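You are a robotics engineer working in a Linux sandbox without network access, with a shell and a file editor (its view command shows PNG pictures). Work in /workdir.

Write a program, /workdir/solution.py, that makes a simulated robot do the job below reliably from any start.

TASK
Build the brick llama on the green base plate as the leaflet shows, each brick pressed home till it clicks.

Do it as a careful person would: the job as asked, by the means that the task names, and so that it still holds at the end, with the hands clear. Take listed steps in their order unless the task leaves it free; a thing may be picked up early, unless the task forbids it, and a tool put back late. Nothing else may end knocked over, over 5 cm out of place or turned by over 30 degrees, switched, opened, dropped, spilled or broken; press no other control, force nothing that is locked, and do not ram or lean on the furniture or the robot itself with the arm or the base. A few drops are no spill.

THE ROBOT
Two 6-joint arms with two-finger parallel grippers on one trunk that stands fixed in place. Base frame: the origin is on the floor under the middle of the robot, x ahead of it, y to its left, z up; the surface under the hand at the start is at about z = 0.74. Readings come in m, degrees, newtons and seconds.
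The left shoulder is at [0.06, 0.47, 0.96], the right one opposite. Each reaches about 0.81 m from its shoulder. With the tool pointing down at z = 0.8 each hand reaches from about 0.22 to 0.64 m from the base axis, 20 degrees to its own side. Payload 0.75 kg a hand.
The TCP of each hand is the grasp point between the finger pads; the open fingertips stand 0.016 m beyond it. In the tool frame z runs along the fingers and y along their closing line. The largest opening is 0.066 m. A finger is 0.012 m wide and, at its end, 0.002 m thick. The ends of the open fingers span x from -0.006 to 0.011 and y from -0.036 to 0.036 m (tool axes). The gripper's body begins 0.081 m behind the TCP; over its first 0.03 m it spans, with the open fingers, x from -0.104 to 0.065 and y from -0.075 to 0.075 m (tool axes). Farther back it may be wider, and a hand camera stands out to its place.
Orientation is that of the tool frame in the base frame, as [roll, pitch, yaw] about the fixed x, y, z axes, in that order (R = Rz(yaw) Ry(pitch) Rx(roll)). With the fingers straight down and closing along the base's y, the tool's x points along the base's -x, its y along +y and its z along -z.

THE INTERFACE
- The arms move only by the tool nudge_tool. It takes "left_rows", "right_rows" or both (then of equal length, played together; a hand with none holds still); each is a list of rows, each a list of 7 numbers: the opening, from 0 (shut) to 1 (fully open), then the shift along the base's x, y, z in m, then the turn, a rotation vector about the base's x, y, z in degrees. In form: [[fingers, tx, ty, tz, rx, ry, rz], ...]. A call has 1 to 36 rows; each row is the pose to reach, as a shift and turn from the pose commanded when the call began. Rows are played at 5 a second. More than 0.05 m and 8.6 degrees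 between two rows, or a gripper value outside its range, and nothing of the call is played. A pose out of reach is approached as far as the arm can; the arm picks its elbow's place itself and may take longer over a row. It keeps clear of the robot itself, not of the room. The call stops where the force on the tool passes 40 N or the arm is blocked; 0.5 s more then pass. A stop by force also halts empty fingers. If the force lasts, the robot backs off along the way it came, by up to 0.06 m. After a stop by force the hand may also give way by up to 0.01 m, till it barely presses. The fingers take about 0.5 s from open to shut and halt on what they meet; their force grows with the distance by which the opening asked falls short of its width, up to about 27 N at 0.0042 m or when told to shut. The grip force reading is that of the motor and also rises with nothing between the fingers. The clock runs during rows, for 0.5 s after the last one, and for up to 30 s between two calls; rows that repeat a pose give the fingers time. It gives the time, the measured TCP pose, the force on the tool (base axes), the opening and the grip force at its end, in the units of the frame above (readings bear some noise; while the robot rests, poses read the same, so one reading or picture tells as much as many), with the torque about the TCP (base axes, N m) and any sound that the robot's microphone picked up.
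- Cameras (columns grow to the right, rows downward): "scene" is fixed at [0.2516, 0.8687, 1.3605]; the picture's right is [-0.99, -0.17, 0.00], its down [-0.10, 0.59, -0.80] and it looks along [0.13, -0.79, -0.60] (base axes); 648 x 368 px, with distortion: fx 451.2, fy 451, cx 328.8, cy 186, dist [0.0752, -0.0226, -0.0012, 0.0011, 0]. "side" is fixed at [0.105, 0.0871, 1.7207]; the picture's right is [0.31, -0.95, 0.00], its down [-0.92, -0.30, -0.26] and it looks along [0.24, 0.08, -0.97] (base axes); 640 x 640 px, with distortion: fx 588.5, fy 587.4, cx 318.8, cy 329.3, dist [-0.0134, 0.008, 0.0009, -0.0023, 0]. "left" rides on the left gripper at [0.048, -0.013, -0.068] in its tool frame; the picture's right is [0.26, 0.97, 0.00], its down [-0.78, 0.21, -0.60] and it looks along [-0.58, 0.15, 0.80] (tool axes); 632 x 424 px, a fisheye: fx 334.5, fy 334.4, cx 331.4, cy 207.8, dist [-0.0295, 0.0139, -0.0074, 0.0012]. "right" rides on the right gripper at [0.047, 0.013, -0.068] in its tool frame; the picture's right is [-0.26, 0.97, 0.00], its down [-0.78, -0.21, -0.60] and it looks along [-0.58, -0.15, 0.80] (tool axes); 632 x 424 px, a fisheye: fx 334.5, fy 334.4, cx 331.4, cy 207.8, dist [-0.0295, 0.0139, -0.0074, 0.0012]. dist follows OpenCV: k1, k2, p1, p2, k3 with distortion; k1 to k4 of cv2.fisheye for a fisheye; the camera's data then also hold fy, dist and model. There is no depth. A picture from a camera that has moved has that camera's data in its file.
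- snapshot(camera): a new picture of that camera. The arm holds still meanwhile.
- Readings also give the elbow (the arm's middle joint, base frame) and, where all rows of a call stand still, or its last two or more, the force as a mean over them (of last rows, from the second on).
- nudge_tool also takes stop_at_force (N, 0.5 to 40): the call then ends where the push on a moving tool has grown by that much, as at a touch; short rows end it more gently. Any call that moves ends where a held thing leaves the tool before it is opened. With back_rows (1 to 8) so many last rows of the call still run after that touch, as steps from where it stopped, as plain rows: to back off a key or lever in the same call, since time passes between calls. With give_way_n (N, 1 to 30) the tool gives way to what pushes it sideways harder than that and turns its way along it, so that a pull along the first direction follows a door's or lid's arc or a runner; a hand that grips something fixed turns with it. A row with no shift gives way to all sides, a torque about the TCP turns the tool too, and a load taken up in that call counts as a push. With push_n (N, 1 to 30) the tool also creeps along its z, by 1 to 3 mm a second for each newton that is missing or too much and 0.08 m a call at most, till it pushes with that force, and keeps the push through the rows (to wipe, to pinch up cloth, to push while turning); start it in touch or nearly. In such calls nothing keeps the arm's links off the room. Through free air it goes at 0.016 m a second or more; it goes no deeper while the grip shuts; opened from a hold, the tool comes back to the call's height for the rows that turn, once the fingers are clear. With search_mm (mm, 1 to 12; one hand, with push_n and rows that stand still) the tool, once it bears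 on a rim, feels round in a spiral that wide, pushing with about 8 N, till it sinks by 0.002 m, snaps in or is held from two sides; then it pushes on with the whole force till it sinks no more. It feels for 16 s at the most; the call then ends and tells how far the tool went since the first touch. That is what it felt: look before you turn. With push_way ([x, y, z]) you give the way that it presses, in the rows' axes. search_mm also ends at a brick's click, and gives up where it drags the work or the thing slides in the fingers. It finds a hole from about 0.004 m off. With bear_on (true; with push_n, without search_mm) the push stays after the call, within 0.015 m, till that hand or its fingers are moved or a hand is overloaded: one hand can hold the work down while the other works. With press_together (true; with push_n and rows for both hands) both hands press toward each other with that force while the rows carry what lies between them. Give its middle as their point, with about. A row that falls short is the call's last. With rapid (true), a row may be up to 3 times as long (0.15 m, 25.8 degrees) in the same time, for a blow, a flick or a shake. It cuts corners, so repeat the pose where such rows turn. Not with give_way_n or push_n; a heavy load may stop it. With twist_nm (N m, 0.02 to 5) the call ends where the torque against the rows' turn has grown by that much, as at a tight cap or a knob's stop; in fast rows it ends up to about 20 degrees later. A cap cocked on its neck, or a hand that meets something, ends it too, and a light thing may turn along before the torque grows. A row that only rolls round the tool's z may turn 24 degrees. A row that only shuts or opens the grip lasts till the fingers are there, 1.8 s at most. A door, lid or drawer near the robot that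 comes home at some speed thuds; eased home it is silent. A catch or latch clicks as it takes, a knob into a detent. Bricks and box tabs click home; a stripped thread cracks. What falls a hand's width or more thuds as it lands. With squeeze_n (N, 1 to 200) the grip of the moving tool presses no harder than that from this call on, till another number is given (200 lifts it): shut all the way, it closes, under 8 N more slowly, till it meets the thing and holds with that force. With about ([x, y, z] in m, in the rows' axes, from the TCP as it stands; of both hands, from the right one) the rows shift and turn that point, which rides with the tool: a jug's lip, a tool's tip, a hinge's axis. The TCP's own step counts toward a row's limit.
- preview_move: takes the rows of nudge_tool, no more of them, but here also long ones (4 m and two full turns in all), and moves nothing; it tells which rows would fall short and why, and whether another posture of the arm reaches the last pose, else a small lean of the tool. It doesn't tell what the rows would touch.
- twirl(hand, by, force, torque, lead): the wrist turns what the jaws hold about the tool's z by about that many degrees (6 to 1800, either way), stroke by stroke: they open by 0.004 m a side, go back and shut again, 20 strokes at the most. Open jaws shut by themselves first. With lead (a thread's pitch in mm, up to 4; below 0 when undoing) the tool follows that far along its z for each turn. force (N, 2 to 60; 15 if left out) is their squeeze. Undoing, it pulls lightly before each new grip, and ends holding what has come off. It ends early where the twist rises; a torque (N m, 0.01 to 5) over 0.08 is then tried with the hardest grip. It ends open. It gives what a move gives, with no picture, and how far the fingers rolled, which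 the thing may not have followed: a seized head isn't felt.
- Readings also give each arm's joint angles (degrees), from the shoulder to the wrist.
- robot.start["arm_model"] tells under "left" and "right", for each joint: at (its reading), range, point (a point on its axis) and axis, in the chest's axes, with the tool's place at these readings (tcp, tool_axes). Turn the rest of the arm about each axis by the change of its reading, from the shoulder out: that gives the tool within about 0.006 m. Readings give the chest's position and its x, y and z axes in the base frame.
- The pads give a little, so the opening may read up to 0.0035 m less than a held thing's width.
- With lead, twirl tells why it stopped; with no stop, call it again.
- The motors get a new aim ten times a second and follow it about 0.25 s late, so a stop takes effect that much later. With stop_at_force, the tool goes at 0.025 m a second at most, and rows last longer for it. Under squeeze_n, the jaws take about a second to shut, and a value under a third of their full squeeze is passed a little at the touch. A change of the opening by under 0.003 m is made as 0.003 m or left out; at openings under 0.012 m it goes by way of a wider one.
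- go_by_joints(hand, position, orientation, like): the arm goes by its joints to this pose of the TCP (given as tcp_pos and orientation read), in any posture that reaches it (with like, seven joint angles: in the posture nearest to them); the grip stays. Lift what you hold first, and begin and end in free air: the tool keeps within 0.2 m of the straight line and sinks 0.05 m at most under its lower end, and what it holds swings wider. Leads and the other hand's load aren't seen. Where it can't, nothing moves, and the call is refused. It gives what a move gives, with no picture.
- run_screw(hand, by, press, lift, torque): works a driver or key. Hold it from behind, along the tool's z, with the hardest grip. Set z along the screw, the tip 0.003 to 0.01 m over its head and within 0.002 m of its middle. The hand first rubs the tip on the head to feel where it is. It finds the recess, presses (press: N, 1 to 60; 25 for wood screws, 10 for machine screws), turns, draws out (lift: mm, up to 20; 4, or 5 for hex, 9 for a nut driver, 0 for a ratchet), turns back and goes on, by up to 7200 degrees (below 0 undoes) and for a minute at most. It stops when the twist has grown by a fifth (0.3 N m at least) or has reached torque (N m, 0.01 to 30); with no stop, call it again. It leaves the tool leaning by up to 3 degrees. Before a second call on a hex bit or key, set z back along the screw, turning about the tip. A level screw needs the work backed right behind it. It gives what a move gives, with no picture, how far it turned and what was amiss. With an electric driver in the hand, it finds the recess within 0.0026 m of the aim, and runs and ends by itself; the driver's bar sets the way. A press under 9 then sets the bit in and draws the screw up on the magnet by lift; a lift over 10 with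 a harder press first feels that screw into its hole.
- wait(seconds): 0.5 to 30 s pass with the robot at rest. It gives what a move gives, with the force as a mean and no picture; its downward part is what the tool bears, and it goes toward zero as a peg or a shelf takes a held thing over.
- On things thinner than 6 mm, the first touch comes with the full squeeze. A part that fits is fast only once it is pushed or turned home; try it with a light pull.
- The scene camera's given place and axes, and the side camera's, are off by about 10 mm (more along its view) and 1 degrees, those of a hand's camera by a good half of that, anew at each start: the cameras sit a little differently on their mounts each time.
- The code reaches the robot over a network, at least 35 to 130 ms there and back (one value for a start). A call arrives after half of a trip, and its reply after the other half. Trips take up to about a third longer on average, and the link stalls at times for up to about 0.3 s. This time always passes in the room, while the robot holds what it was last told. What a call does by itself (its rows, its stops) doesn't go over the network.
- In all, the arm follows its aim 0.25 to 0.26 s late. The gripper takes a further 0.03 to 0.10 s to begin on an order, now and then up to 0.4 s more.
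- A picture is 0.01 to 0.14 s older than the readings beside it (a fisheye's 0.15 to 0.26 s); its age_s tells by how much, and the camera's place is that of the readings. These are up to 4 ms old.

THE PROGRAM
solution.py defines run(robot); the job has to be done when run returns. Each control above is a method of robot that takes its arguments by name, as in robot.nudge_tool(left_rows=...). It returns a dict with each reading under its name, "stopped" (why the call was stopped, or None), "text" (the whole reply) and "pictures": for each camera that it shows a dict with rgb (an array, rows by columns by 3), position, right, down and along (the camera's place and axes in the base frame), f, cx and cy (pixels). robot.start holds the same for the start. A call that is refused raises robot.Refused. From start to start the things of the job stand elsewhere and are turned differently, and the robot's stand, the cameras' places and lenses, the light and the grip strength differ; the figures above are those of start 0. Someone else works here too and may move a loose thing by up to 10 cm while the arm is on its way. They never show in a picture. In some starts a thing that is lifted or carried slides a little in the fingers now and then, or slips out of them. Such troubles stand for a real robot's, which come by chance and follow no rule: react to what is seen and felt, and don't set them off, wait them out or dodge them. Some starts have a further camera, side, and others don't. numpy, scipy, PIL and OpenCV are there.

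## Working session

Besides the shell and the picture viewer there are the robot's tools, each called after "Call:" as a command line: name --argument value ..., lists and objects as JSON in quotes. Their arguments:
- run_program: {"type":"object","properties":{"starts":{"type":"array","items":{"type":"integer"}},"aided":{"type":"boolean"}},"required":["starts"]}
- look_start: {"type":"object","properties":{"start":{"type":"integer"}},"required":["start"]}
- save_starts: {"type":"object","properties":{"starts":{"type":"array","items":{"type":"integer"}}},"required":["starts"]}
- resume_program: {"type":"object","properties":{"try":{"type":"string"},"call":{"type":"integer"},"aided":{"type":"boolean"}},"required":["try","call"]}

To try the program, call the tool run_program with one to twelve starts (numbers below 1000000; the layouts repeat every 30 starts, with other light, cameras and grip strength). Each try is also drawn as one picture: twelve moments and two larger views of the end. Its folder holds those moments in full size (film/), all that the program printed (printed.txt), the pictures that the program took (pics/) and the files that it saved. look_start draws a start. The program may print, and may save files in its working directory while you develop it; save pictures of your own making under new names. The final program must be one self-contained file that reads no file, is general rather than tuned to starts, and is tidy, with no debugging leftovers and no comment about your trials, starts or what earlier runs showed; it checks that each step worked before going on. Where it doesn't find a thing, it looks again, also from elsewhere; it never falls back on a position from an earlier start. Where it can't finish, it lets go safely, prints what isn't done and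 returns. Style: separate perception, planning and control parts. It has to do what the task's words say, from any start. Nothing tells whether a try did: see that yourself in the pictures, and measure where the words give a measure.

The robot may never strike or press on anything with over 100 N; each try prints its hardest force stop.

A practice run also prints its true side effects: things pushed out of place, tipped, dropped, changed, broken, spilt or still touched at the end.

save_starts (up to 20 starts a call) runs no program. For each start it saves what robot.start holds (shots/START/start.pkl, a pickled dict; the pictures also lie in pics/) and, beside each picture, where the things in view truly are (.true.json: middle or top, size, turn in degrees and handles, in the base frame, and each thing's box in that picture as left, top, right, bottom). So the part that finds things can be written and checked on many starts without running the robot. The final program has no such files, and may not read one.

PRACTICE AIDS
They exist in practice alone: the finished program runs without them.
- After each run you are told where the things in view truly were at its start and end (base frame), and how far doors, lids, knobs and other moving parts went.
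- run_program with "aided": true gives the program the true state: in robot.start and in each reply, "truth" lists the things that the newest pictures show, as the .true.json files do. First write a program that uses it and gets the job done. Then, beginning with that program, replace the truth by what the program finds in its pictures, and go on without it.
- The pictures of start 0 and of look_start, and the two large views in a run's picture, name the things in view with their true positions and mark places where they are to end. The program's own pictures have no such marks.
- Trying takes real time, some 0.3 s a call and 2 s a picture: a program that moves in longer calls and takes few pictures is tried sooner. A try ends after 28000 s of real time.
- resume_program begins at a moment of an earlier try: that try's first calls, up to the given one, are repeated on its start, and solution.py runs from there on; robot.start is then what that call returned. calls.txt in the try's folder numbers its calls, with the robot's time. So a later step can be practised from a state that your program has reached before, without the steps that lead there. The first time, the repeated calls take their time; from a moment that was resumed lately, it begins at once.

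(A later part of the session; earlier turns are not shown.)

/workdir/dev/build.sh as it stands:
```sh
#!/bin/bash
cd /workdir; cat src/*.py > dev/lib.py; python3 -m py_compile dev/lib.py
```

```bash
cd /workdir; cat src/c_fit.py src/d_detect.py src/e_calibrate.py
```

```text
# =============================================================================
# Perception
# =============================================================================

def sample(image, pixels):
    """The image's values at fractional pixels; zero outside it."""
    flat = pixels.reshape(-1, 2).astype(np.float32)
    padded = np.r_[flat, np.zeros((1024 - len(flat) % 1024, 2), np.float32)].reshape(-1, 1024, 2)
    values = cv2.remap(image, padded, None, cv2.INTER_LINEAR, borderMode=cv2.BORDER_CONSTANT)
    return values.reshape(-1, *image.shape[2:])[:len(flat)].reshape(pixels.shape[:-1] + image.shape[2:])


def hidden(points, eye, planes, margin=-0.3 * MM):
    """Which points a convex solid, grown by the margin, hides from the eye."""
    here = points @ planes[:, :3].T + planes[:, 3] - margin
    there = planes[:, :3] @ eye + planes[:, 3] - margin
    with np.errstate(divide="ignore", invalid="ignore"):
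        crossing = here / (here - there)
    enters = np.where(here > 0, np.where(there < 0, crossing, 2), 0).max(1)
    leaves = np.where((here <= 0) & (there > 0), crossing, 1).min(1)
    return enters < leaves


def facing(outline, eye):
    """The part of an outline that its own thing does not hide from the eye."""
    clear = (outline.kinds != FOOT) | ((outline.outward * unit(eye - outline.points)).sum(1) > 0.25)
    for planes in outline.solids:
        clear[clear] = ~hidden(outline.points[clear], eye, planes)
    return outline.only(clear)


def camera_pose(data):
    return pose(data["position"], rotvec(np.array([data["right"], data["down"], data["along"]]).T))


# Colours as red, blue and brightness against the play board's, in the terms of hue_of.
PALETTE = {"board": (0, 0, 0), "white": (0.23, -0.22, 0.06), "beige": (0.33, -0.47, 0), "pink": (0.70, 0.02, -0.04),
           "brown": (0.54, -0.41, -0.27), "red": (1.30, -0.21, -0.32), "yellow": (0.57, -1.35, -0.05),
           "green": (-0.66, -0.73, -0.10), "black": (0.23, -0.20, -0.45), "teal": (-0.40, -0.20, 0)}


def hue_of(rgb):
    red, green, blue = np.moveaxis(np.log(np.asarray(rgb, float) + 8), -1, 0)
    return np.stack([red - green, blue - green, 0.3 * green], -1)


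def board_hue(data):
    """The hue of the blue play board, which tells the camera's colour cast."""
    hues = hue_of(np.asarray(data["rgb"])[::4, ::4]).reshape(-1, 3)
    hue = np.array([-0.28, 0.2, 1.42])
    for width in (0.2, 0.12):
        alike = hues[norm(hues - hue) < width]
        hue = np.median(alike, 0) if len(alike) > 200 else hue
    return hue


class Picture:
    """A picture of a hand's fisheye camera, taken from a pose, with the solids that are in the way."""

    def __init__(self, data, eye, blockers=(), cast=None):
        self.focal = np.array([data["f"], data["fy"]])
        self.centre = np.array([data["cx"], data["cy"]])
        self.distortion = np.r_[np.array(data["dist"])[::-1], 1]
        self.image = cv2.GaussianBlur(np.asarray(data["rgb"], np.float32), (0, 0), 0.7)
        self.size = np.array(self.image.shape[1::-1])
        self.eye = eye
        self.blockers = list(blockers)
        self.cast = board_hue(data) if cast is None else cast

    def behind(self, solids):
        """The same picture with more in the way."""
        other = copy.copy(self)
        other.blockers = self.blockers + list(solids)
        return other

    def colours(self, rgb):
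        distances = norm((hue_of(rgb) - self.cast)[..., None, :] - np.array(list(PALETTE.values())))
        return np.array(list(PALETTE))[distances.argmin(-1)]

    def project(self, points):
        local = (points - self.eye[:3, 3]) @ self.eye[:3, :3]
        radius = np.hypot(local[..., 0], local[..., 1]) + 1e-12
        angle = np.minimum(np.arctan2(radius, local[..., 2]), 1.4)
        scale = angle * np.polyval(self.distortion, angle * angle) / radius
        return local[..., :2] * scale[..., None] * self.focal + self.centre

    def rays(self, pixels):
        offset = (pixels - self.centre) / self.focal
        angle = bent = norm(offset) + 1e-12
        for _ in range(8):
            angle = bent / np.polyval(self.distortion, angle * angle)
        local = np.concatenate([offset * (np.sin(angle) / bent)[..., None], np.cos(angle)[..., None]], -1)
        return local @ self.eye[:3, :3].T

    def on_plane(self, pixels, z):
        rays = self.rays(pixels)
        return self.eye[:3, 3] + rays * ((z - self.eye[2, 3]) / np.minimum(rays[..., 2], -1e-3))[..., None]

    def shows(self, points, margin=1 * MM):
        """Which points are in the frame and not behind a blocker."""
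        pixels = self.project(points)
        clear = ((pixels > 4) & (pixels < self.size - 5)).all(-1)
        for planes in self.blockers:
            clear[clear] = ~hidden(points[clear], self.eye[:3, 3], planes, margin)
        return clear

    def visible(self, outline, place):
        """The part of an outline that can be seen when its thing is at that place."""
        seen = facing(outline, apply(inv(place), self.eye[:3, 3]))
        return seen.only(self.shows(apply(place, seen.points)))

    def across(self, outline, place):
        """The pixels of an outline and the directions across its edges there, pointing outward."""
        pixels = self.project(apply(place, outline.points))
        along = unit(self.project(apply(place, outline.points + 1e-4 * outline.tangents)) - pixels)
        out = self.project(apply(place, outline.points + 1e-4 * outline.outward)) - pixels
        normals = along[..., ::-1] * [-1, 1]
        return pixels, normals * np.where((out * normals).sum(-1) < 0, -1, 1)[..., None]

    def find_edges(self, pixels, normals, kinds, reach):
        """How far along each normal the picture's nearest strong edge lies, and its clearness from 0 to 1."""
        steps = np.arange(-reach - 1, reach + 1.01, 0.5)
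        line = pixels[:, None] + steps[None, :, None] * normals[:, None]
        aside = (normals[:, ::-1] * [-1, 1])[:, None]
        profile = sum(sample(self.image, line + k * aside) for k in (-1, 0, 1)) / 3
        profile /= profile.mean((1, 2), keepdims=True) + 20
        strength = edge_strength(profile[:, 2:] - profile[:, :-2], kinds[:, None])
        steps = steps[2:-2]
        before, here, after = strength[:, :-2], strength[:, 1:-1], strength[:, 2:]
        peaks = np.where((here >= before) & (here > after), np.maximum(here, 0), 0)
        best = np.arange(len(pixels)), np.argmax(peaks * np.exp(-(steps / reach) ** 2), 1)
        curve = np.minimum(before[best] - 2 * here[best] + after[best], -1e-6)
        offsets = steps[best[1]] + np.clip(0.25 * (before[best] - after[best]) / curve, -0.5, 0.5)
        return offsets, clearness(peaks[best])


def edge_strength(change, kinds):
    """A hole is darker than what is around it and a stud's rim is brighter; other edges may be either."""
    brighter = change.mean(-1)
    return np.where(kinds == HOLE, brighter, np.where(kinds == RIM, -brighter, np.sqrt((change ** 2).mean(-1))))


def clearness(strength):
    strength = np.maximum(strength, 0)
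    return strength ** 2 / (strength ** 2 + 0.04 ** 2)


EDGE_TRUST = np.array([1.0, 1.0, 0.6, 0.3])
CHANCE = 0.3


@dataclass
class Fit:
    """Where an outline fits, how sure that is, and how well each of its visible points agrees."""

    place: np.ndarray
    information: np.ndarray
    seen: Outline
    agreement: np.ndarray

    def quality(self, which=slice(None)):
        trust = EDGE_TRUST[self.seen.kinds[which]]
        return float(trust @ self.agreement[which] / (trust.sum() + 3))

    def evidence(self):
        return float(EDGE_TRUST[self.seen.kinds] @ (self.agreement - CHANCE))


def spread(shift, height, tilt, turn):
    """The information matrix of a guess that is off by about these mm and degrees."""
    return np.diag(np.r_[np.array([shift, shift, height]) * MM, np.array([tilt, tilt, turn]) * DEG] ** -2.0)


def claims(pixels, normals, kinds, offsets):
    """The share that each point of an outline has in the edge that it found; a nearer point takes it away."""
    found = pixels + offsets[:, None] * normals
    pairs = KDTree(pixels).query_pairs(10, output_type="ndarray")
    own, other = np.r_[pairs, pairs[:, ::-1]].T
    step = found[own] - pixels[other]
    across = abs((step * normals[other]).sum(1))
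    rival = (abs((normals[own] * normals[other]).sum(1)) > 0.9) & (norm(step) ** 2 - across ** 2 < 6 ** 2)
    rival &= (kinds[other] != FOOT) & (kinds[own] + kinds[other] != HOLE + RIM)
    taken = np.bincount(own, rival & (across < abs(offsets[own]) - 0.5), len(pixels)) > 0
    shared = np.bincount(own, rival * ~taken[other] * np.exp(-(norm(found[own] - found[other]) / 3) ** 2), len(pixels))
    return ~taken / (1 + shared)


def fit_outline(views, guess, prior, reaches=(6, 4, 3, 2, 2)):
    """Moves a guessed pose till the outline lies on the edges of the pictures; views are (picture, outline)."""
    place = guess
    for reach in reaches:
        found = []
        for picture, outline in views:
            seen = picture.visible(outline, place)
            pixels, normals = picture.across(seen, place)
            offsets, clear = picture.find_edges(pixels, normals, seen.kinds, reach)
            trust = clear * EDGE_TRUST[seen.kinds] * claims(pixels, normals, seen.kinds, offsets)
            found.append((picture, seen, normals, (pixels * normals).sum(1) + offsets, clear, trust))
        for width in (0.5, 0.33, 0.25):
            information, pull, agreement = prior.copy(), prior @ difference(place, guess), []
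            for picture, seen, normals, goal, clear, trust in found:
                points = apply(place, seen.points)
                at, *nudged = [(picture.project(points + 1e-5 * step) * normals).sum(1)
                               for step in (np.zeros(3), *place[:3, :3].T)]
                slope = (np.array(nudged) - at).T * 1e5
                tolerance = np.hypot(width * reach, 0.2 * MM * norm(slope))
                slope = np.c_[slope, np.cross(seen.points, slope)]
                error = goal - at
                weight = trust / (1 + (error / tolerance) ** 2) ** 2 / (reach / 2) ** 2
                information += slope.T @ (slope * weight[:, None])
                pull += slope.T @ (weight * error)
                agreement.append(clear * np.exp(-error ** 2))
            step = np.linalg.solve(information, pull)
            place = place @ pose(step[:3], step[3:])
    seen = found[0][1] if len(found) == 1 else Outline.joined([entry[1] for entry in found])
    return Fit(place, information, seen, np.concatenate(agreement))


def fit_among(picture, outline, expected, guesses, prior):
    """The best fit that starts from the expected pose or from the most promising of a stack of guesses."""
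    seen = picture.visible(outline, expected)
    seen = seen.only(slice(None, None, len(seen.points) // 250 + 1))
    _, normals = picture.across(seen, expected)
    pixels = picture.project(apply(guesses, seen.points))
    soft = cv2.GaussianBlur(picture.image, (0, 0), 1.3)
    outer, inner = (sample(soft, pixels + step * normals) for step in (2, -2))
    change = (outer - inner) / ((outer + inner).mean(-1, keepdims=True) + 40)
    scores = clearness(edge_strength(change, seen.kinds)) @ EDGE_TRUST[seen.kinds]
    starts = [expected, *guesses[np.argsort(-scores)[:2]]]
    return max((fit_outline([(picture, outline)], start, prior) for start in starts), key=Fit.evidence)


def fit_mount(shots, nominal):
    """The camera's pose on the hand, from pictures of the dark fingers; shots are (picture data, gap)."""
    views = [(Picture(data, nominal), finger_outline(gap)) for data, gap in shots]
    steps = np.arange(-14, 14.1, 2) * MM
    shifts = grid(steps, steps, steps)
    places = np.tile(np.eye(4), (len(shifts), 1, 1))
    places[:, :3, 3] = shifts
    score = -(norm(shifts) / (60 * MM)) ** 2
    for picture, outline in views:
        pixels, normals = picture.across(outline.only(slice(None, None, 2)), places)
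        light = np.log(picture.image.max(2) + 10)
        score += np.clip(sample(light, pixels + 6 * normals) - sample(light, pixels - 6 * normals), -0.5, 0.5).mean(1)
    fits = [fit_outline(views, places[i], spread(5, 5, 0.5, 0.5), (8, 5, 3, 2, 2)) for i in np.argsort(-score)[:6]]
    best = max(fits, key=Fit.quality)
    return inv(best.place) @ nominal, best.quality()


AREA = np.array([[0.20, -0.42], [0.72, 0.58]])


class Overhead:
    """A picture redrawn from straight above, one pixel to the mm, for matching outlines against its edges."""

    WAYS = 16

    def __init__(self, picture, low, high, floor):
        self.picture, self.low, self.floor = picture, low, floor
        self.z = floor + BRICK_HEIGHT
        xs, ys = (np.arange(a, b, 0.5 * MM) for a, b in zip(low, high))
        points = grid(xs, ys, [self.z]).reshape(len(xs), len(ys), 3)
        self.image = cv2.pyrDown(sample(picture.image, picture.project(points)))
        rough = points[::8, ::8]
        clear = picture.shows(rough.reshape(-1, 3), 2 * MM).reshape(rough.shape[:2])
        self.clear = cv2.resize(clear.astype(np.float32), self.image.shape[1::-1]) > 0.99
        level = cv2.blur(self.image.mean(2), (7, 7))[..., None] + 20
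        dx, dy = (cv2.Sobel(self.image, cv2.CV_32F, *order) / (6 * level) for order in ((0, 1), (1, 0)))
        xx, yy, xy = (dx * dx).mean(2), (dy * dy).mean(2), (dx * dy).mean(2)
        self.size = np.sqrt(xx + yy)
        self.way = 0.5 * np.arctan2(2 * xy, xx - yy)
        self.way += np.pi * (np.cos(self.way) * dx.mean(2) + np.sin(self.way) * dy.mean(2) < 0)
        self.weight = clearness(self.size) * (self.size / (cv2.dilate(self.size, np.ones((3, 3))) + 1e-6)) ** 2
        self.responses = self.edge_responses()

    def edge_responses(self):
        """For each direction, where an edge brightens toward it, and then where one runs across it at all."""
        signed = [cv2.dilate(self.weight * np.maximum(np.cos(self.way - angle), 0) ** 6, np.ones((3, 3)))
                  for angle in (np.arange(self.WAYS) * 2 * np.pi / self.WAYS).astype(np.float32)]
        either = np.maximum(signed, np.roll(signed, self.WAYS // 2, 0))
        return np.concatenate([signed, either]).astype(np.float32) * self.clear - np.float32(CHANCE) * self.clear

    def spots(self):
        """Places with edges in more than one direction, the strongest first."""
        weight = self.weight * self.clear
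        total, cos, sin = (cv2.GaussianBlur(weight * part, (0, 0), 9)
                           for part in (1, np.cos(2 * self.way), np.sin(2 * self.way)))
        busy = total - np.hypot(cos, sin)
        peaks = np.argwhere((busy == cv2.dilate(busy, np.ones((21, 21)))) & (busy > 0.03))
        return self.low + peaks[np.argsort(-busy[tuple(peaks.T)])] * MM

    def flatten(self, points):
        eye = self.picture.eye[:3, 3]
        rays = points - eye
        return (eye[:2] + rays[:, :2] * ((self.z - eye[2]) / rays[:, 2:]) - self.low) / MM

    def match(self, shape, place, radius):
        """The best level shift of a brick from a place, by up to the radius, and its score."""
        seen = facing(shape.sketch, apply(inv(place), self.picture.eye[:3, 3])).moved(place)
        pixels = self.flatten(seen.points)
        along, out = (self.flatten(seen.points + 1e-4 * v) - pixels for v in (seen.tangents, seen.outward))
        normals = along[:, ::-1] * [-1, 1]
        flip = ((normals * out).sum(1) < 0) ^ (seen.kinds == RIM)
        ways = np.round((np.arctan2(normals[:, 1], normals[:, 0]) / np.pi + flip) * self.WAYS / 2).astype(int)
        maps = ways % self.WAYS + self.WAYS * np.isin(seen.kinds, (EDGE, FOOT))
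        steps = np.arange(-int(radius / MM), int(radius / MM) + 1, 2)
        rows, columns = (np.clip(np.round(pixels[:, k, None]).astype(int) + steps, 0, self.clear.shape[k] - 1)
                         for k in (0, 1))
        values = self.responses[maps[:, None, None], rows[:, :, None], columns[:, None, :]]
        scores = np.tensordot(EDGE_TRUST[seen.kinds], values, 1)
        best = np.unravel_index(np.argmax(scores), scores.shape)
        return scores[best], shifted(place, np.r_[steps[list(best)] * MM, 0])

    def search(self, shape, spot, radius, rest=np.eye(4)):
        """The poses of a shape near a spot with their scores, the best first."""
        stride = min(10 * DEG, 2.5 * MM / norm(shape.half))
        span = 2 * np.pi / (shape.turns if abs(rest[2, 2]) > 0.99 else 1)
        yaws = np.linspace(0, span, int(span / stride), endpoint=False)
        matches = [self.match(shape, flat_pose(*spot, self.floor, yaw) @ rest, radius) for yaw in yaws]
        return sorted(matches, key=lambda match: -match[0])

    def colours_near(self, spot):
        row, column = ((spot - self.low) / MM).astype(int)
        window = np.s_[max(row - 14, 0):row + 15, max(column - 14, 0):column + 15]
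        names, counts = np.unique(self.picture.colours(self.image[window][self.clear[window]]), return_counts=True)
        return set(names[counts > 50])


@dataclass(eq=False)
class Thing:
    """A brick or the plate as a picture showed it; view is 1 where it was seen whole, near and from above."""

    kind: Kind
    place: np.ndarray
    quality: float = 1.0
    evidence: float = 0.0
    view: float = 1.0

    @property
    def middle(self):
        return apply(self.place, self.kind.shape.middle)

    @property
    def upright(self):
        return tilt_of(self.place) < 35 * DEG

    def gap_to(self, points):
        return outside(apply(inv(self.place), points), self.kind.shape.planes)

    def overlaps(self, other):
        if norm(self.middle - other.middle) > norm(self.kind.shape.half) + norm(other.kind.shape.half):
            return False
        level = shifted(other.place, (self.middle - other.middle) * UP)
        return (self.gap_to(apply(level, other.kind.shape.filling)) < 0).mean() > 0.08


def judged(picture, kind, fit):
    """A fit as a thing, weighed by how well its edges and its colour agree with the picture."""
    shape = kind.shape
    filling = apply(fit.place, shape.filling)
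    clear = picture.shows(filling)
    colours = picture.colours(sample(picture.image, picture.project(filling[clear])))
    purity = (colours == kind.colour).sum() / max(clear.sum(), 1)
    trust = EDGE_TRUST[fit.seen.kinds]
    evidence = fit.evidence() - trust.sum() * max(0.9 - purity, 0)
    sight = picture.eye[:3, 3] - fit.place[:3, 3]
    view = clear.mean() ** 2 * min(0.15 / norm(sight), 1) * min(unit(sight)[2] / 0.75, 1)
    return Thing(kind, fit.place, fit.quality() * min(purity / 0.9, 1), evidence, view)


def refined(picture, kind, place, doubt=(3, 5, 5, 5)):
    """A roughly placed thing, fitted to the picture; the doubt is as for spread."""
    scale = picture.focal[0] / norm(place[:3, 3] - picture.eye[:3, 3]) * MM
    first = np.clip(3 * scale, 4, 10)
    turn = np.kron(np.eye(2), place[:3, :3])
    fit = fit_outline([(picture, kind.shape.outline)], place, turn.T @ spread(*doubt) @ turn,
                      (first, 0.65 * first, 3, 2, 2))
    return judged(picture, kind, fit)


def find_things(picture, kinds, centre, radius, fallen=False, floor=BOARD_Z):
    """The things of these kinds in a square of the table; with fallen, also bricks that lie on a side."""
    low, high = np.maximum(centre[:2] - radius, AREA[0]), np.minimum(centre[:2] + radius, AREA[1])
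    if min(high - low) < 0.04:
        return []
    overhead = Overhead(picture, low, high, floor)
    found = []
    for spot in overhead.spots()[:40]:
        if any(t.quality > 0.5 and t.gap_to(np.r_[spot, t.middle[2]]) < 8 * MM for t in found):
            continue
        colours = overhead.colours_near(spot)
        guesses = []
        for kind in (kind for kind in kinds if kind.colour in colours):
            shape = kind.shape
            for rest in [np.eye(4)] + (shape.fallen() if fallen and kind != PLATE else []):
                matches = overhead.search(shape, spot, norm(shape.half) + 4 * MM, rest)
                guesses += [(score, kind, place) for score, place in matches[:1] if score > 0]
        guesses.sort(key=lambda guess: -guess[0])
        found += [refined(picture, kind, place) for score, kind, place in guesses[:5] if score > 0.4 * guesses[0][0]]
    return apart([thing for thing in found if thing.evidence > 3], lambda thing: thing.evidence)


def apart(things, merit):
    """Of things that would fill the same room, the one with the most merit."""
    kept = []
    for thing in sorted(things, key=merit, reverse=True):
        if not any(other.overlaps(thing) or thing.overlaps(other) for other in kept):
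            kept.append(thing)
    return kept


def fit_held(picture, kind, tool, expected):
    """A brick between the pads, where it may have slid along them or turned about their closing line."""
    pads = tool @ pose(FINGERTIP - [0, 0, 5 * MM])
    slides = grid(np.arange(-8, 9, 2) * MM, np.arange(-6, 9, 2) * MM, np.arange(-20, 21, 4) * DEG)
    guesses = pads @ np.array([pose((x, 0, z), (0, turn, 0)) for x, z, turn in slides]) @ inv(pads) @ expected
    sizes = np.r_[3 * MM, 0.7 * MM, 3 * MM, 1 * DEG, 5 * DEG, (5 if kind.form == "round" else 1) * DEG]
    turn = np.kron(np.eye(2), tool[:3, :3].T @ expected[:3, :3])
    return fit_among(picture, kind.shape.outline, expected, guesses, turn.T @ np.diag(sizes ** -2.0) @ turn)


def fit_model(picture, built, expected):
    """The plate with the bricks on it, standing within a few mm of where it is expected."""
    steps = np.arange(-4.5, 5, 1.5) * MM
    guesses = expected @ flat_poses(grid(steps, steps, [0], np.array([-2, 0, 2]) * DEG))
    return fit_among(picture, model_outline(built), expected, guesses, spread(3, 1.5, 0.5, 2))


def find_model(pictures, built, guesses):
    """The fit of the plate and its bricks that the pictures bear out best, up to some studs from a guess."""
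    views = [(picture, model_outline(built)) for picture in pictures]

    def fit_at(place):
        return fit_outline(views, place, spread(2, 1.5, 0.5, 1.5), (4, 2, 2))

    best = max((fit_at(fit_model(pictures[0], built, guess).place) for guess in guesses), key=Fit.evidence)
    for _ in range(4):
        beside = [fit_at(best.place @ pose((x * PITCH, y * PITCH, 0))) for x, y in ((1, 0), (-1, 0), (0, 1), (0, -1))]
        better = max(beside, key=Fit.evidence)
        if better.evidence() <= best.evidence():
            break
        best = better
    return best


class Eye:
    """Where an arm's tool and camera truly are, given the angles that its motors read."""

    def __init__(self, kinematics, mount):
        self.kinematics = kinematics
        self.mount = mount
        self.errors = np.zeros(12)

    @property
    def offsets(self):
        return self.errors[:6]

    def tool(self, angles):
        return self.kinematics.tool(angles + self.offsets)

    def camera(self, angles):
        return self.tool(angles) @ self.mount @ pose(self.errors[6:9], self.errors[9:])


@dataclass(eq=False)
class Shot:
    """A picture with the arm's readings, and the things found in it."""

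    eye: Eye
    angles: np.ndarray
    picture: Picture
    things: list = field(default_factory=list)

    def correct(self):
        """Moves the picture and its things to where the eye's present errors put them."""
        change = self.eye.camera(self.angles) @ inv(self.picture.eye)
        self.picture.eye = change @ self.picture.eye
        self.picture.blockers = [planes @ inv(change) for planes in self.picture.blockers]
        for thing in self.things:
            thing.place = change @ thing.place


def landmarks_of(shots):
    """Groups the clear findings of the shots by thing, as lists of (number of the shot, thing, its place)."""
    findings = [(k, t) for k, shot in enumerate(shots) for t in shot.things if t.evidence > 15 and t.quality > 0.45]
    groups = []
    for k, thing in sorted(findings, key=lambda finding: -finding[1].evidence):
        options = []
        for group in groups:
            _, first, there = group[0]
            if first.kind == thing.kind and all(k != other for other, _, _ in group):
                place = thing.kind.shape.turned_like(thing.place, there)
                step = difference(there, place)
                options.append((norm(step[:2]) / (35 * MM) + abs(step[5]) / (25 * DEG), group, place))
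        misfit, group, place = min(options, key=lambda option: option[0], default=(2, None, None))
        if misfit < 1:
            group.append((k, thing, place))
        else:
            groups.append([(k, thing, thing.place)])
    return groups


def calibrate(shots):
    """Finds the joint and mount errors with which all shots show the same things, lying on the board."""
    eyes = list(dict.fromkeys(shot.eye for shot in shots))
    groups = landmarks_of(shots)
    if not groups:
        return np.inf
    sightings = [(k, n, thing.kind.shape.box[[0, 3, 5, 6]], place)
                 for n, group in enumerate(groups) for k, thing, place in group]
    which_shot, which_group, corners = (np.array([sighting[i] for sighting in sightings]) for i in range(3))
    rays = unit(np.array([apply(inv(shots[k].picture.eye) @ place, box) for k, _, box, place in sightings]))
    error_size = np.tile(np.repeat([2 * DEG, 0.7 * MM, 0.3 * DEG], [6, 3, 3]), len(eyes))
    count = len(error_size)

    def misfit(values, width):
        for eye, errors in zip(eyes, values[:count].reshape(-1, 12)):
            eye.errors = errors
        marks = values[count:].reshape(-1, 6)
        turns = Rotation.from_euler("xyz", marks[:, 3:]).as_matrix()
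        points = corners @ turns[which_group].transpose(0, 2, 1) + marks[which_group, None, :3]
        cameras = np.array([inv(shot.eye.camera(shot.angles)) for shot in shots])
        seen = (unit(apply(cameras[which_shot], points)) - rays).reshape(len(rays), -1) / 0.002
        lying = (marks[:, 2:5] - [BOARD_Z, 0, 0]) / [0.4 * MM, 0.5 * DEG, 0.5 * DEG]
        softened = [part / np.sqrt(1 + (norm(part)[:, None] / width) ** 2) for part in (seen, lying)]
        return np.r_[softened[0].ravel(), softened[1].ravel(), values[:count] / error_size]

    values = np.r_[np.concatenate([eye.errors for eye in eyes]),
                   np.ravel([(*group[0][2][:2, 3], BOARD_Z, 0, 0, yaw_of(group[0][2])) for group in groups])]
    for width in (100, 15, 4):
        values = least_squares(misfit, values, x_scale=0.01, max_nfev=8, args=(width,)).x
    rest = misfit(values, np.inf)[:rays.size].reshape(len(rays), -1)
    for shot in shots:
        shot.correct()
    return np.median(norm(rest))
```

```bash
cd /workdir; ./dev/build.sh; cat dev/plain.py; cp dev/plain.py solution.py
```

```text
import sys; sys.path.insert(0,'/workdir/dev')
from dev import *
def run(robot):
    drive(DBuilder(robot))
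```

Call:
run_program --starts '[1,13]'

```text
start 1: the program ran to its end; ended at 2245 s after 503 calls; force stops 0; side effects: none; picture: runs/027_start1/film.png
truly, at the start (base frame, m): green base plate middle [0.501, 0.057, 0.751], turned 96.0 degrees; brown two-by-two brick middle [0.592, 0.072, 0.758], turned -23.0 degrees; brown two-by-two brick middle [0.407, 0.058, 0.758], turned 99.0 degrees; white two-by-two brick middle [0.56, 0.182, 0.758], turned 169.0 degrees; white two-by-two brick middle [0.315, 0.004, 0.758], turned -41.0 degrees; white two-by-six brick middle [0.534, 0.295, 0.758], turned 89.0 degrees; white two-by-two sloped brick middle [0.329, 0.066, 0.758], turned -53.0 degrees; red two-by-two brick middle [0.509, 0.177, 0.758], turned -10.0 degrees; white two-by-three brick middle [0.477, -0.081, 0.758], turned 52.0 degrees; yellow round brick middle [0.556, -0.116, 0.758], turned 177.0 degrees; pink two-by-two brick middle [0.612, 0.268, 0.758], turned 155.0 degrees; white two-by-two brick middle [0.436, 0.178, 0.758], turned -33.0 degrees; beige two-by-three brick middle [0.351, 0.147, 0.758], turned -177.0 degrees; white two-by-two sloped brick middle [0.325, 0.316, 0.758], turned 31.0 degrees; brown one-by-two brick middle [0.3, 0.262, 0.758], turned 174.0 degrees; tennis ball middle [0.432, 0.45, 0.778], turned 103.0 degrees
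truly, at the end (base frame, m): green base plate middle [0.423, 0.251, 0.751], turned 0.0 degrees; brown two-by-two brick middle [0.374, 0.251, 0.764], turned 0.0 degrees; brown two-by-two brick middle [0.439, 0.251, 0.764], turned 0.0 degrees; white two-by-two brick middle [0.56, 0.182, 0.758], turned 169.0 degrees; white two-by-two brick middle [0.439, 0.251, 0.783], turned 0.0 degrees; white two-by-six brick middle [0.374, 0.0, 0.758], turned 30.0 degrees; white two-by-two sloped brick middle [0.329, 0.066, 0.758], turned -53.0 degrees; red two-by-two brick middle [0.419, 0.105, 0.758], turned -90.0 degrees; white two-by-three brick middle [0.477, -0.081, 0.758], turned 52.0 degrees; yellow round brick middle [0.556, -0.116, 0.758], turned 177.0 degrees; pink two-by-two brick middle [0.612, 0.268, 0.758], turned 155.0 degrees; white two-by-two brick middle [0.374, 0.251, 0.783], turned 0.0 degrees; beige two-by-three brick middle [0.351, 0.147, 0.758], turned -177.0 degrees; white two-by-two sloped brick middle [0.325, 0.316, 0.758], turned 31.0 degrees; brown one-by-two brick middle [0.3, 0.262, 0.758], turned 174.0 degrees; tennis ball middle [0.432, 0.45, 0.778], turned 103.0 degrees
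moves 19 pics 175 pops 0 looks 113 real 2597
Mishap: the plate is not where it was.
Mishap: the plate is not where it was.
Mishap: the plate is not where it was.
Mishap: the plate is not where it was.
Mishap: the plate is not where it was.
Mishap: the white 2x6 is not in the fingers.
Mishap: the plate is not where it was.
DONE 4

start 13: the program ran to its end; ended at 404 s after 76 calls; force stops 0; side effects: none; picture: runs/027_start13/film.png
truly, at the start (base frame, m): green base plate middle [0.361, 0.072, 0.751], turned -28.0 degrees; brown two-by-two brick middle [0.308, -0.067, 0.758], turned -55.0 degrees; brown two-by-two brick middle [0.381, -0.062, 0.758], turned 32.0 degrees; white two-by-two brick middle [0.506, -0.016, 0.758], turned -36.0 degrees; white two-by-two brick middle [0.283, -0.199, 0.758], turned -157.0 degrees; white two-by-six brick middle [0.531, 0.279, 0.758], turned 39.0 degrees; white two-by-two sloped brick middle [0.339, 0.31, 0.755], turned -90.0 degrees; red two-by-two brick middle [0.482, 0.1, 0.758], turned -122.0 degrees; white two-by-three brick middle [0.458, -0.137, 0.758], turned -68.0 degrees; yellow round brick middle [0.563, -0.152, 0.758], turned -111.0 degrees; pink two-by-two brick middle [0.369, 0.258, 0.758], turned 83.0 degrees; white two-by-two brick middle [0.398, -0.115, 0.758], turned -3.0 degrees; beige two-by-three brick middle [0.546, 0.079, 0.758], turned -95.0 degrees; white two-by-two sloped brick middle [0.559, 0.198, 0.758], turned -39.0 degrees; brown one-by-two brick middle [0.287, 0.318, 0.748], turned 148.0 degrees; tennis ball middle [0.465, 0.427, 0.778], turned 124.0 degrees
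truly, at the end (base frame, m): green base plate middle [0.361, 0.072, 0.751], turned -28.0 degrees; brown two-by-two brick middle [0.308, -0.067, 0.758], turned -55.0 degrees; brown two-by-two brick middle [0.381, -0.062, 0.758], turned 32.0 degrees; white two-by-two brick middle [0.506, -0.016, 0.758], turned -36.0 degrees; white two-by-two brick middle [0.283, -0.199, 0.758], turned -157.0 degrees; white two-by-six brick middle [0.531, 0.279, 0.758], turned 39.0 degrees; white two-by-two sloped brick middle [0.339, 0.31, 0.755], turned -90.0 degrees; red two-by-two brick middle [0.482, 0.1, 0.758], turned -122.0 degrees; white two-by-three brick middle [0.458, -0.137, 0.758], turned -68.0 degrees; yellow round brick middle [0.563, -0.152, 0.758], turned -111.0 degrees; pink two-by-two brick middle [0.369, 0.258, 0.758], turned 83.0 degrees; white two-by-two brick middle [0.398, -0.115, 0.758], turned -3.0 degrees; beige two-by-three brick middle [0.546, 0.079, 0.758], turned -95.0 degrees; white two-by-two sloped brick middle [0.559, 0.198, 0.758], turned -39.0 degrees; brown one-by-two brick middle [0.287, 0.318, 0.748], turned 148.0 degrees; folded teal t-shirt middle [0.455, -0.34, 0.771], turned -89.0 degrees
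Traceback (most recent call last):
  File "/workdir/dev/dev.py", line 32, in g
    def g(**kw): s.calls+=1;return f(**kw)
                                   ~^^^^^^
Refused: row 1 steps farther than a row can; nothing moved
moves 5 pics 17 pops 0 looks 12 real 489
Mishap: the fingers do not get round the brick.
Mishap: the fingers do not get round the brick.
Mishap: the fingers do not get round the brick.
```

```bash
cd /workdir; cat runs/027_start1/notes.txt | cut -c1-200 | head -150
```

```text
cal [-1.39 -0.28  0.01  3.08 -0.31 -1.34]   0.23   0.94   1.82  -0.04   0.26   0.10
cal [-1.07  0.28 -0.33  1.93 -1.96  1.21]   0.15   0.94   1.57  -0.02  -0.21  -0.18
misfit 1.36 leaflet 0.704 missing [] n 14 plate (array([506.82,  55.85, 745.74]), np.float64(95.19645491316774))
c29 t96 r142 left brown 2x2 step 0 lean 16 skew 0 [413.  57.] -> [505.  72.] head -85
  #3 0.6 -0.2 9.1 -0.1 0.7 -0.1 q65,71 pl 
Mishap: the brown 2x2 cannot be brought to its seat as it is held.
c44 t157 r183 left red 2x2 stage lean 0 skew 0 [515. 176.] -> [425. 105.] head -180
c54 t181 r206 left brown 2x2 step 0 lean 8 skew 0 [409.  29.] -> [504.  88.] head -85
  #9 1.9 0.3 6.2 0.3 -0.1 -0.0 q65,76 pl 
  #10 -0.6 -0.9 4.2 -0.1 0.4 0.1 q65,77 pl 
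  #11 -0.6 -0.4 4.5 -0.1 0.1 0.1 q64,76 pl 
    t211 ['heard: click']
    press 18 [-6.1  4.6 12.5] gap 0.0304
  #12 -0.1 0.0 0.1 0.1 -0.0 0.1 q66,76 pl 
c72 t216 r243 left PLATE step 0 lean 16 skew 0 [506.  72.] -> [446. 250.] head -180
c83 t238 r267 left brown 2x2 stage lean 30 skew 0 [600.  70.] -> [500. 120.] head 0
c94 t266 r288 left brown 2x2 step 1 lean 0 skew 0 [500. 120.] -> [382. 249.] head -0
  #20 1.0 0.9 10.3 0.1 0.0 -0.1 q71,67 pl 
  #21 0.8 0.2 4.4 0.1 0.1 -0.3 q70,65 pl 
    press 18 [-0.4  0.5 17.5] gap 0.0304
  #22 0.8 0.0 4.3 -0.3 0.5 -0.6 q70,66 pl 
  #23 1.2 -0.5 4.5 -0.2 -0.3 0.3 q67,66 pl 
  #24 -0.2 -0.3 3.9 -0.1 0.2 0.1 q68,66 pl 
    press 18 [ 3.6 -0.4 12. ] gap 0.0304
  #25 -0.1 -0.2 0.7 0.2 -0.1 0.0 q71,67 pl 
    t304 ['heard: click']
    press 23 [ 0.6  0.1 23.2] gap 0.0304
  #26 0.0 -0.1 0.3 0.2 -0.3 -0.0 q71,66 pl 
c120 t308 r329 left white 2x2 step 2 lean 0 skew 0 [442. 177.] -> [381. 250.] head -0
  #29 1.6 1.0 9.5 -0.2 -0.0 0.2 q76,70 pl 
  #30 -0.1 -0.2 3.4 -0.0 -0.1 0.0 q77,69 pl 
    t331 ['heard: click']
    press 18 [ 1.3  0.  14.6] gap 0.0304
  #31 -0.2 -0.0 0.3 0.4 -0.1 0.0 q77,69 pl 
c136 t335 r359 left white 2x2 step 3 lean 0 skew 0 [321.   4.] -> [445. 249.] head -0
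  #34 0.8 0.1 9.6 -0.0 0.2 0.1 q73,68 pl 
  #35 0.0 -0.1 3.1 0.2 -0.2 0.1 q74,67 pl 
    t359 ['heard: click']
    press 18 [ 2.4 -1.6 15.3] gap 0.0304
  #36 -0.2 -0.1 0.4 0.3 -0.1 0.0 q75,67 pl 
c152 t364 r391 left white 2x6 step 4 lean 0 skew 0 [541. 293.] -> [414. 250.] head -0
Mishap: the plate is not where it was.
  look #39 [414. 250.] missing ['white 2x6'] False
  look #40 [414. 250.] missing ['white 2x6'] False
  look #41 [460. 120.] missing ['white 2x6'] False
  look #42 [330. 140.] missing ['white 2x6'] False
  look #43 [340. 370.] missing [] False
  look #44 [530. 350.] missing ['white 2x6'] False
  look #45 [580. 160.] missing ['white 2x6'] False
c178 t489 r563 left white 2x6 step 4 lean 0 skew 0 [500. 120.] -> [413. 249.] head -0
Mishap: the plate is not where it was.
  look #49 [413. 249.] missing ['white 2x6'] False
  look #50 [413. 249.] missing ['white 2x6'] False
  look #51 [330. 140.] missing [] False
  look #52 [460. 120.] missing [] False
  look #54 [380.   0.] missing [] True
  look #55 [380.   0.] missing [] True
  look #56 [330.   0.] missing [] True
  look #57 [500.  20.] missing [] True
  look #58 [460. 120.] missing [] True
  look #59 [330. 140.] missing [] True
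  look #60 [ 360. -190.] missing [] True
  look #61 [ 570. -130.] missing [] True
  look #62 [580. 160.] missing [] True
  look #63 [340. 370.] missing [] True
  look #64 [530. 350.] missing [] True
c222 t739 r867 left white 2x6 step 4 lean 0 skew 0 [379.   0.] -> [413. 249.] head 0
Mishap: the plate is not where it was.
  look #67 [413. 249.] missing [] False
  look #68 [413. 249.] missing [] False
  look #69 [330. 140.] missing [] False
  look #70 [460. 120.] missing [] False
  look #71 [340. 370.] missing [] False
  look #72 [530. 350.] missing [] False
  look #73 [580. 160.] missing [] False
  look #74 [500.  20.] missing [] False
  look #76 [380.   0.] missing [] True
  look #77 [380.   0.] missing [] True
  look #78 [330.   0.] missing [] True
  look #79 [500.  20.] missing [] True
  look #80 [460. 120.] missing [] True
  look #81 [330. 140.] missing [] True
  look #82 [ 360. -190.] missing [] True
  look #83 [ 570. -130.] missing [] True
  look #84 [580. 160.] missing [] True
  look #85 [340. 370.] missing [] True
  look #86 [530. 350.] missing [] True
c274 t1019 r1184 left white 2x6 step 4 lean 0 skew 0 [379.   1.] -> [413. 250.] head 0
  look #88 [379.   1.] missing [] True
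  look #89 [379.   1.] missing [] True
  look #90 [330.   0.] missing [] True
  look #91 [500.  20.] missing [] True
  look #92 [460. 120.] missing [] True
  look #93 [330. 140.] missing [] True
  look #94 [ 360. -190.] missing [] True
  look #95 [ 570. -130.] missing [] True
  look #96 [580. 160.] missing [] True
  look #97 [340. 370.] missing [] True
  look #98 [530. 350.] missing [] True
c300 t1206 r1392 right white 2x6 stage lean 16 skew 0 [461.  -5.] -> [410.   0.] head 90
c311 t1239 r1416 left white 2x6 stage lean -24 skew 0 [247. 465.] -> [491.  90.] head -0
c314 t1249 r1424 left white 2x6 step 4 lean 8 skew 0 [410.   0.] -> [413. 250.] head -0
Mishap: the plate is not where it was.
  look #104 [413. 250.] missing ['white 2x6'] False
  look #105 [413. 250.] missing ['white 2x6'] False
  look #106 [330. 140.] missing [] False
  look #108 [380.   0.] missing [] True
  look #109 [380.   0.] missing [] True
  look #110 [330.   0.] missing [] True
  look #111 [500.  20.] missing [] True
  look #112 [460. 120.] missing [] True
  look #113 [330. 140.] missing [] True
  look #114 [ 360. -190.] missing [] True
  look #115 [ 570. -130.] missing [] True
  look #116 [580. 160.] missing [] True
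  look #117 [340. 370.] missing [] True
  look #118 [530. 350.] missing [] True
c356 t1493 r1716 left white 2x6 step 4 lean 0 skew 0 [380.  -1.] -> [413. 250.] head -0
Mishap: the plate is not where it was.
  look #121 [413. 250.] missing [] False
  look #122 [413. 250.] missing [] False
  look #123 [330. 140.] missing [] False
  look #124 [460. 120.] missing [] False
  look #125 [340. 370.] missing [] False
  look #126 [530. 350.] missing [] False
  look #127 [580. 160.] missing [] False
  look #128 [500.  20.] missing [] False
  look #130 [380.   0.] missing [] True
  look #131 [380.   0.] missing [] True
  look #132 [330.   0.] missing [] True
  look #133 [500.  20.] missing [] True
  look #134 [460. 120.] missing [] True
  look #135 [330. 140.] missing [] True
  look #136 [ 360. -190.] missing [] True
  look #137 [ 570. -130.] missing [] True
  look #138 [580. 160.] missing [] True
  look #139 [340. 370.] missing [] True
  look #140 [530. 350.] missing [] True
c408 t1758 r2062 left white 2x6 step 4 lean 0 skew 0 [379.  -1.] -> [413. 249.] head 0
Mishap: the plate is not where it was.
  look #143 [413. 249.] missing [] False
  look #144 [413. 249.] missing [] False
  look #145 [330. 140.] missing [] False
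c426 t1821 r2131 left white 2x6 stage lean -24 skew 0 [289.  96.] -> [491.  90.] head 1
Mishap: the white 2x6 is not in the fingers.
  look #148 [285.  88.] missing [] True
  look #149 [285.  88.] missing [] True
  look #150 [330. 140.] missing [] True
  look #151 [330.   0.] missing [] True
  look #152 [460. 120.] missing [] True
```

```bash
cd /workdir; cat runs/027_start13/notes.txt | cut -c1-220; cat runs/027_start13/printed.txt | tail -20; cat dev/show.py
```

```text
cal [ 1.48  0.11  0.33 -3.29 -1.18  1.45]   0.02   1.26   1.02  -0.33  -0.01   0.00
cal [ 1.93 -0.37  0.48 -4.08  1.3  -4.78]   0.07   0.24   0.73  -0.07  -0.06  -0.17
misfit 1.18 leaflet 0.660 missing ['white 2x2', 'white slope', 'brown 1x2'] n 12 plate (array([358.57,  71.83, 746.  ]), np.float64(152.897156303054))
  look #1 [ 360. -190.] missing ['white 2x2', 'white slope', 'brown 1x2'] True
  look #2 [ 570. -130.] missing ['brown 1x2'] True
  look #3 [500.  20.] missing ['brown 1x2'] True
  look #4 [330.   0.] missing ['brown 1x2'] True
  look #5 [330. 140.] missing ['brown 1x2'] True
  look #6 [460. 120.] missing ['brown 1x2'] True
  look #7 [580. 160.] missing ['brown 1x2'] True
  look #8 [530. 350.] missing ['brown 1x2'] True
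  look #9 [340. 370.] missing ['brown 1x2'] True
c49 t272 r341 left white slope stage lean -24 skew 0 [334. 311.] -> [305. 204.] head -90
c51 t290 r358 left white slope stage lean -24 skew 0 [334. 310.] -> [305. 204.] head -90
    t307 ["left hand out of reach, approached as far as the arm can: row 7 (row 7: the arm would meet the robot's body; short by 0.01 m and 0.0 degrees)"]
Mishap: the fingers do not get round the brick.
c56 t311 r379 left brown 2x2 step 0 lean 8 skew 0 [307. -69.] -> [344.  79.] head -27
Mishap: the fingers do not get round the brick.
  look #13 [307. -69.] missing ['brown 2x2'] True
c62 t331 r408 left white slope stage lean -30 skew 0 [195.  93.] -> [303. 195.] head 0
    t347 ["left hand out of reach, approached as far as the arm can: row 12 (row 12: the arm would meet the robot's body; short by 0.004 m and 0.0 degrees)"]
c64 t347 r427 left brown 2x2 step 0 lean -8 skew 0 [308. -70.] -> [344.  79.] head -27
Mishap: the fingers do not get round the brick.
    t377 ['left hand out of reach, approached as far as the arm can: row 2 (row 2: joint 6 at its end (1 is at the shoulder); short by 0.013 m and 1.0 degrees)']
  look #16 [308. -70.] missing ['brown 2x2', 'white slope'] True
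    t395 ['left hand out of reach, approached as far as the arm can: row 4 (row 4: the arm is stretched; short by 0.001 m and 7.0 degrees)']
  look #17 [308. -70.] missing ['white slope'] True
    t395 ['left hand out of reach, approached as far as the arm can: row 4 (row 4: the arm is stretched; short by 0.001 m and 7.0 degrees)']
Traceback (most recent call last):
  File "/workdir/dev/dev.py", line 32, in g
    def g(**kw): s.calls+=1;return f(**kw)
                                   ~^^^^^^
Refused: row 1 steps farther than a row can; nothing moved
moves 5 pics 17 pops 0 looks 12 real 489
Mishap: the fingers do not get round the brick.
Mishap: the fingers do not get round the brick.
Mishap: the fingers do not get round the brick.
from dev import *
def show(run,ns,cols=3,crop=(140,60,560,424),k=2,scale=0.6,over=True):
    L=pickle.load(open('/workdir/runs/%s/log.pkl'%run,'rb'));P={e['n']:e for e in L if e['kind']=='pic'};ims=[]
    for n in ns:
        e=P[n];p=unpack(e);img=canvas(p,k);plate,nb,load,loose=P.get(n+1,e)['state']
        if over and plate is not None: draw(p,model_outline(LLAMA[:nb]),plate,img,k,(0,255,0))
        if over and load: draw(p,load[0].shape.outline,e['tool']@load[1],img,k,(0,0,255))
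        x0,y0,x1,y1=crop;img=img[y0*k:y1*k,x0*k:x1*k].copy();cv2.putText(img,str(n),(5,30),0,1,(0,255,255),2);ims.append(img)
    tile(ims,cols,scale=scale)
if __name__=='__main__':
    a=sys.argv;show(a[1],[int(x) for x in a[2].split(',')],**eval('dict(%s)'%(a[3] if len(a)>3 else '')))
```

```bash
cd /workdir; python3 dev/show.py 027_start1 2,3,7,8,38,48 "cols=3,crop=(0,0,632,424),scale=.5"; cp v/a.png v/b.png; python3 dev/show.py 027_start13 8,9,10,11,12,14 "cols=3,crop=(0,0,632,424),scale=.5"
```

```text
(no output)
```

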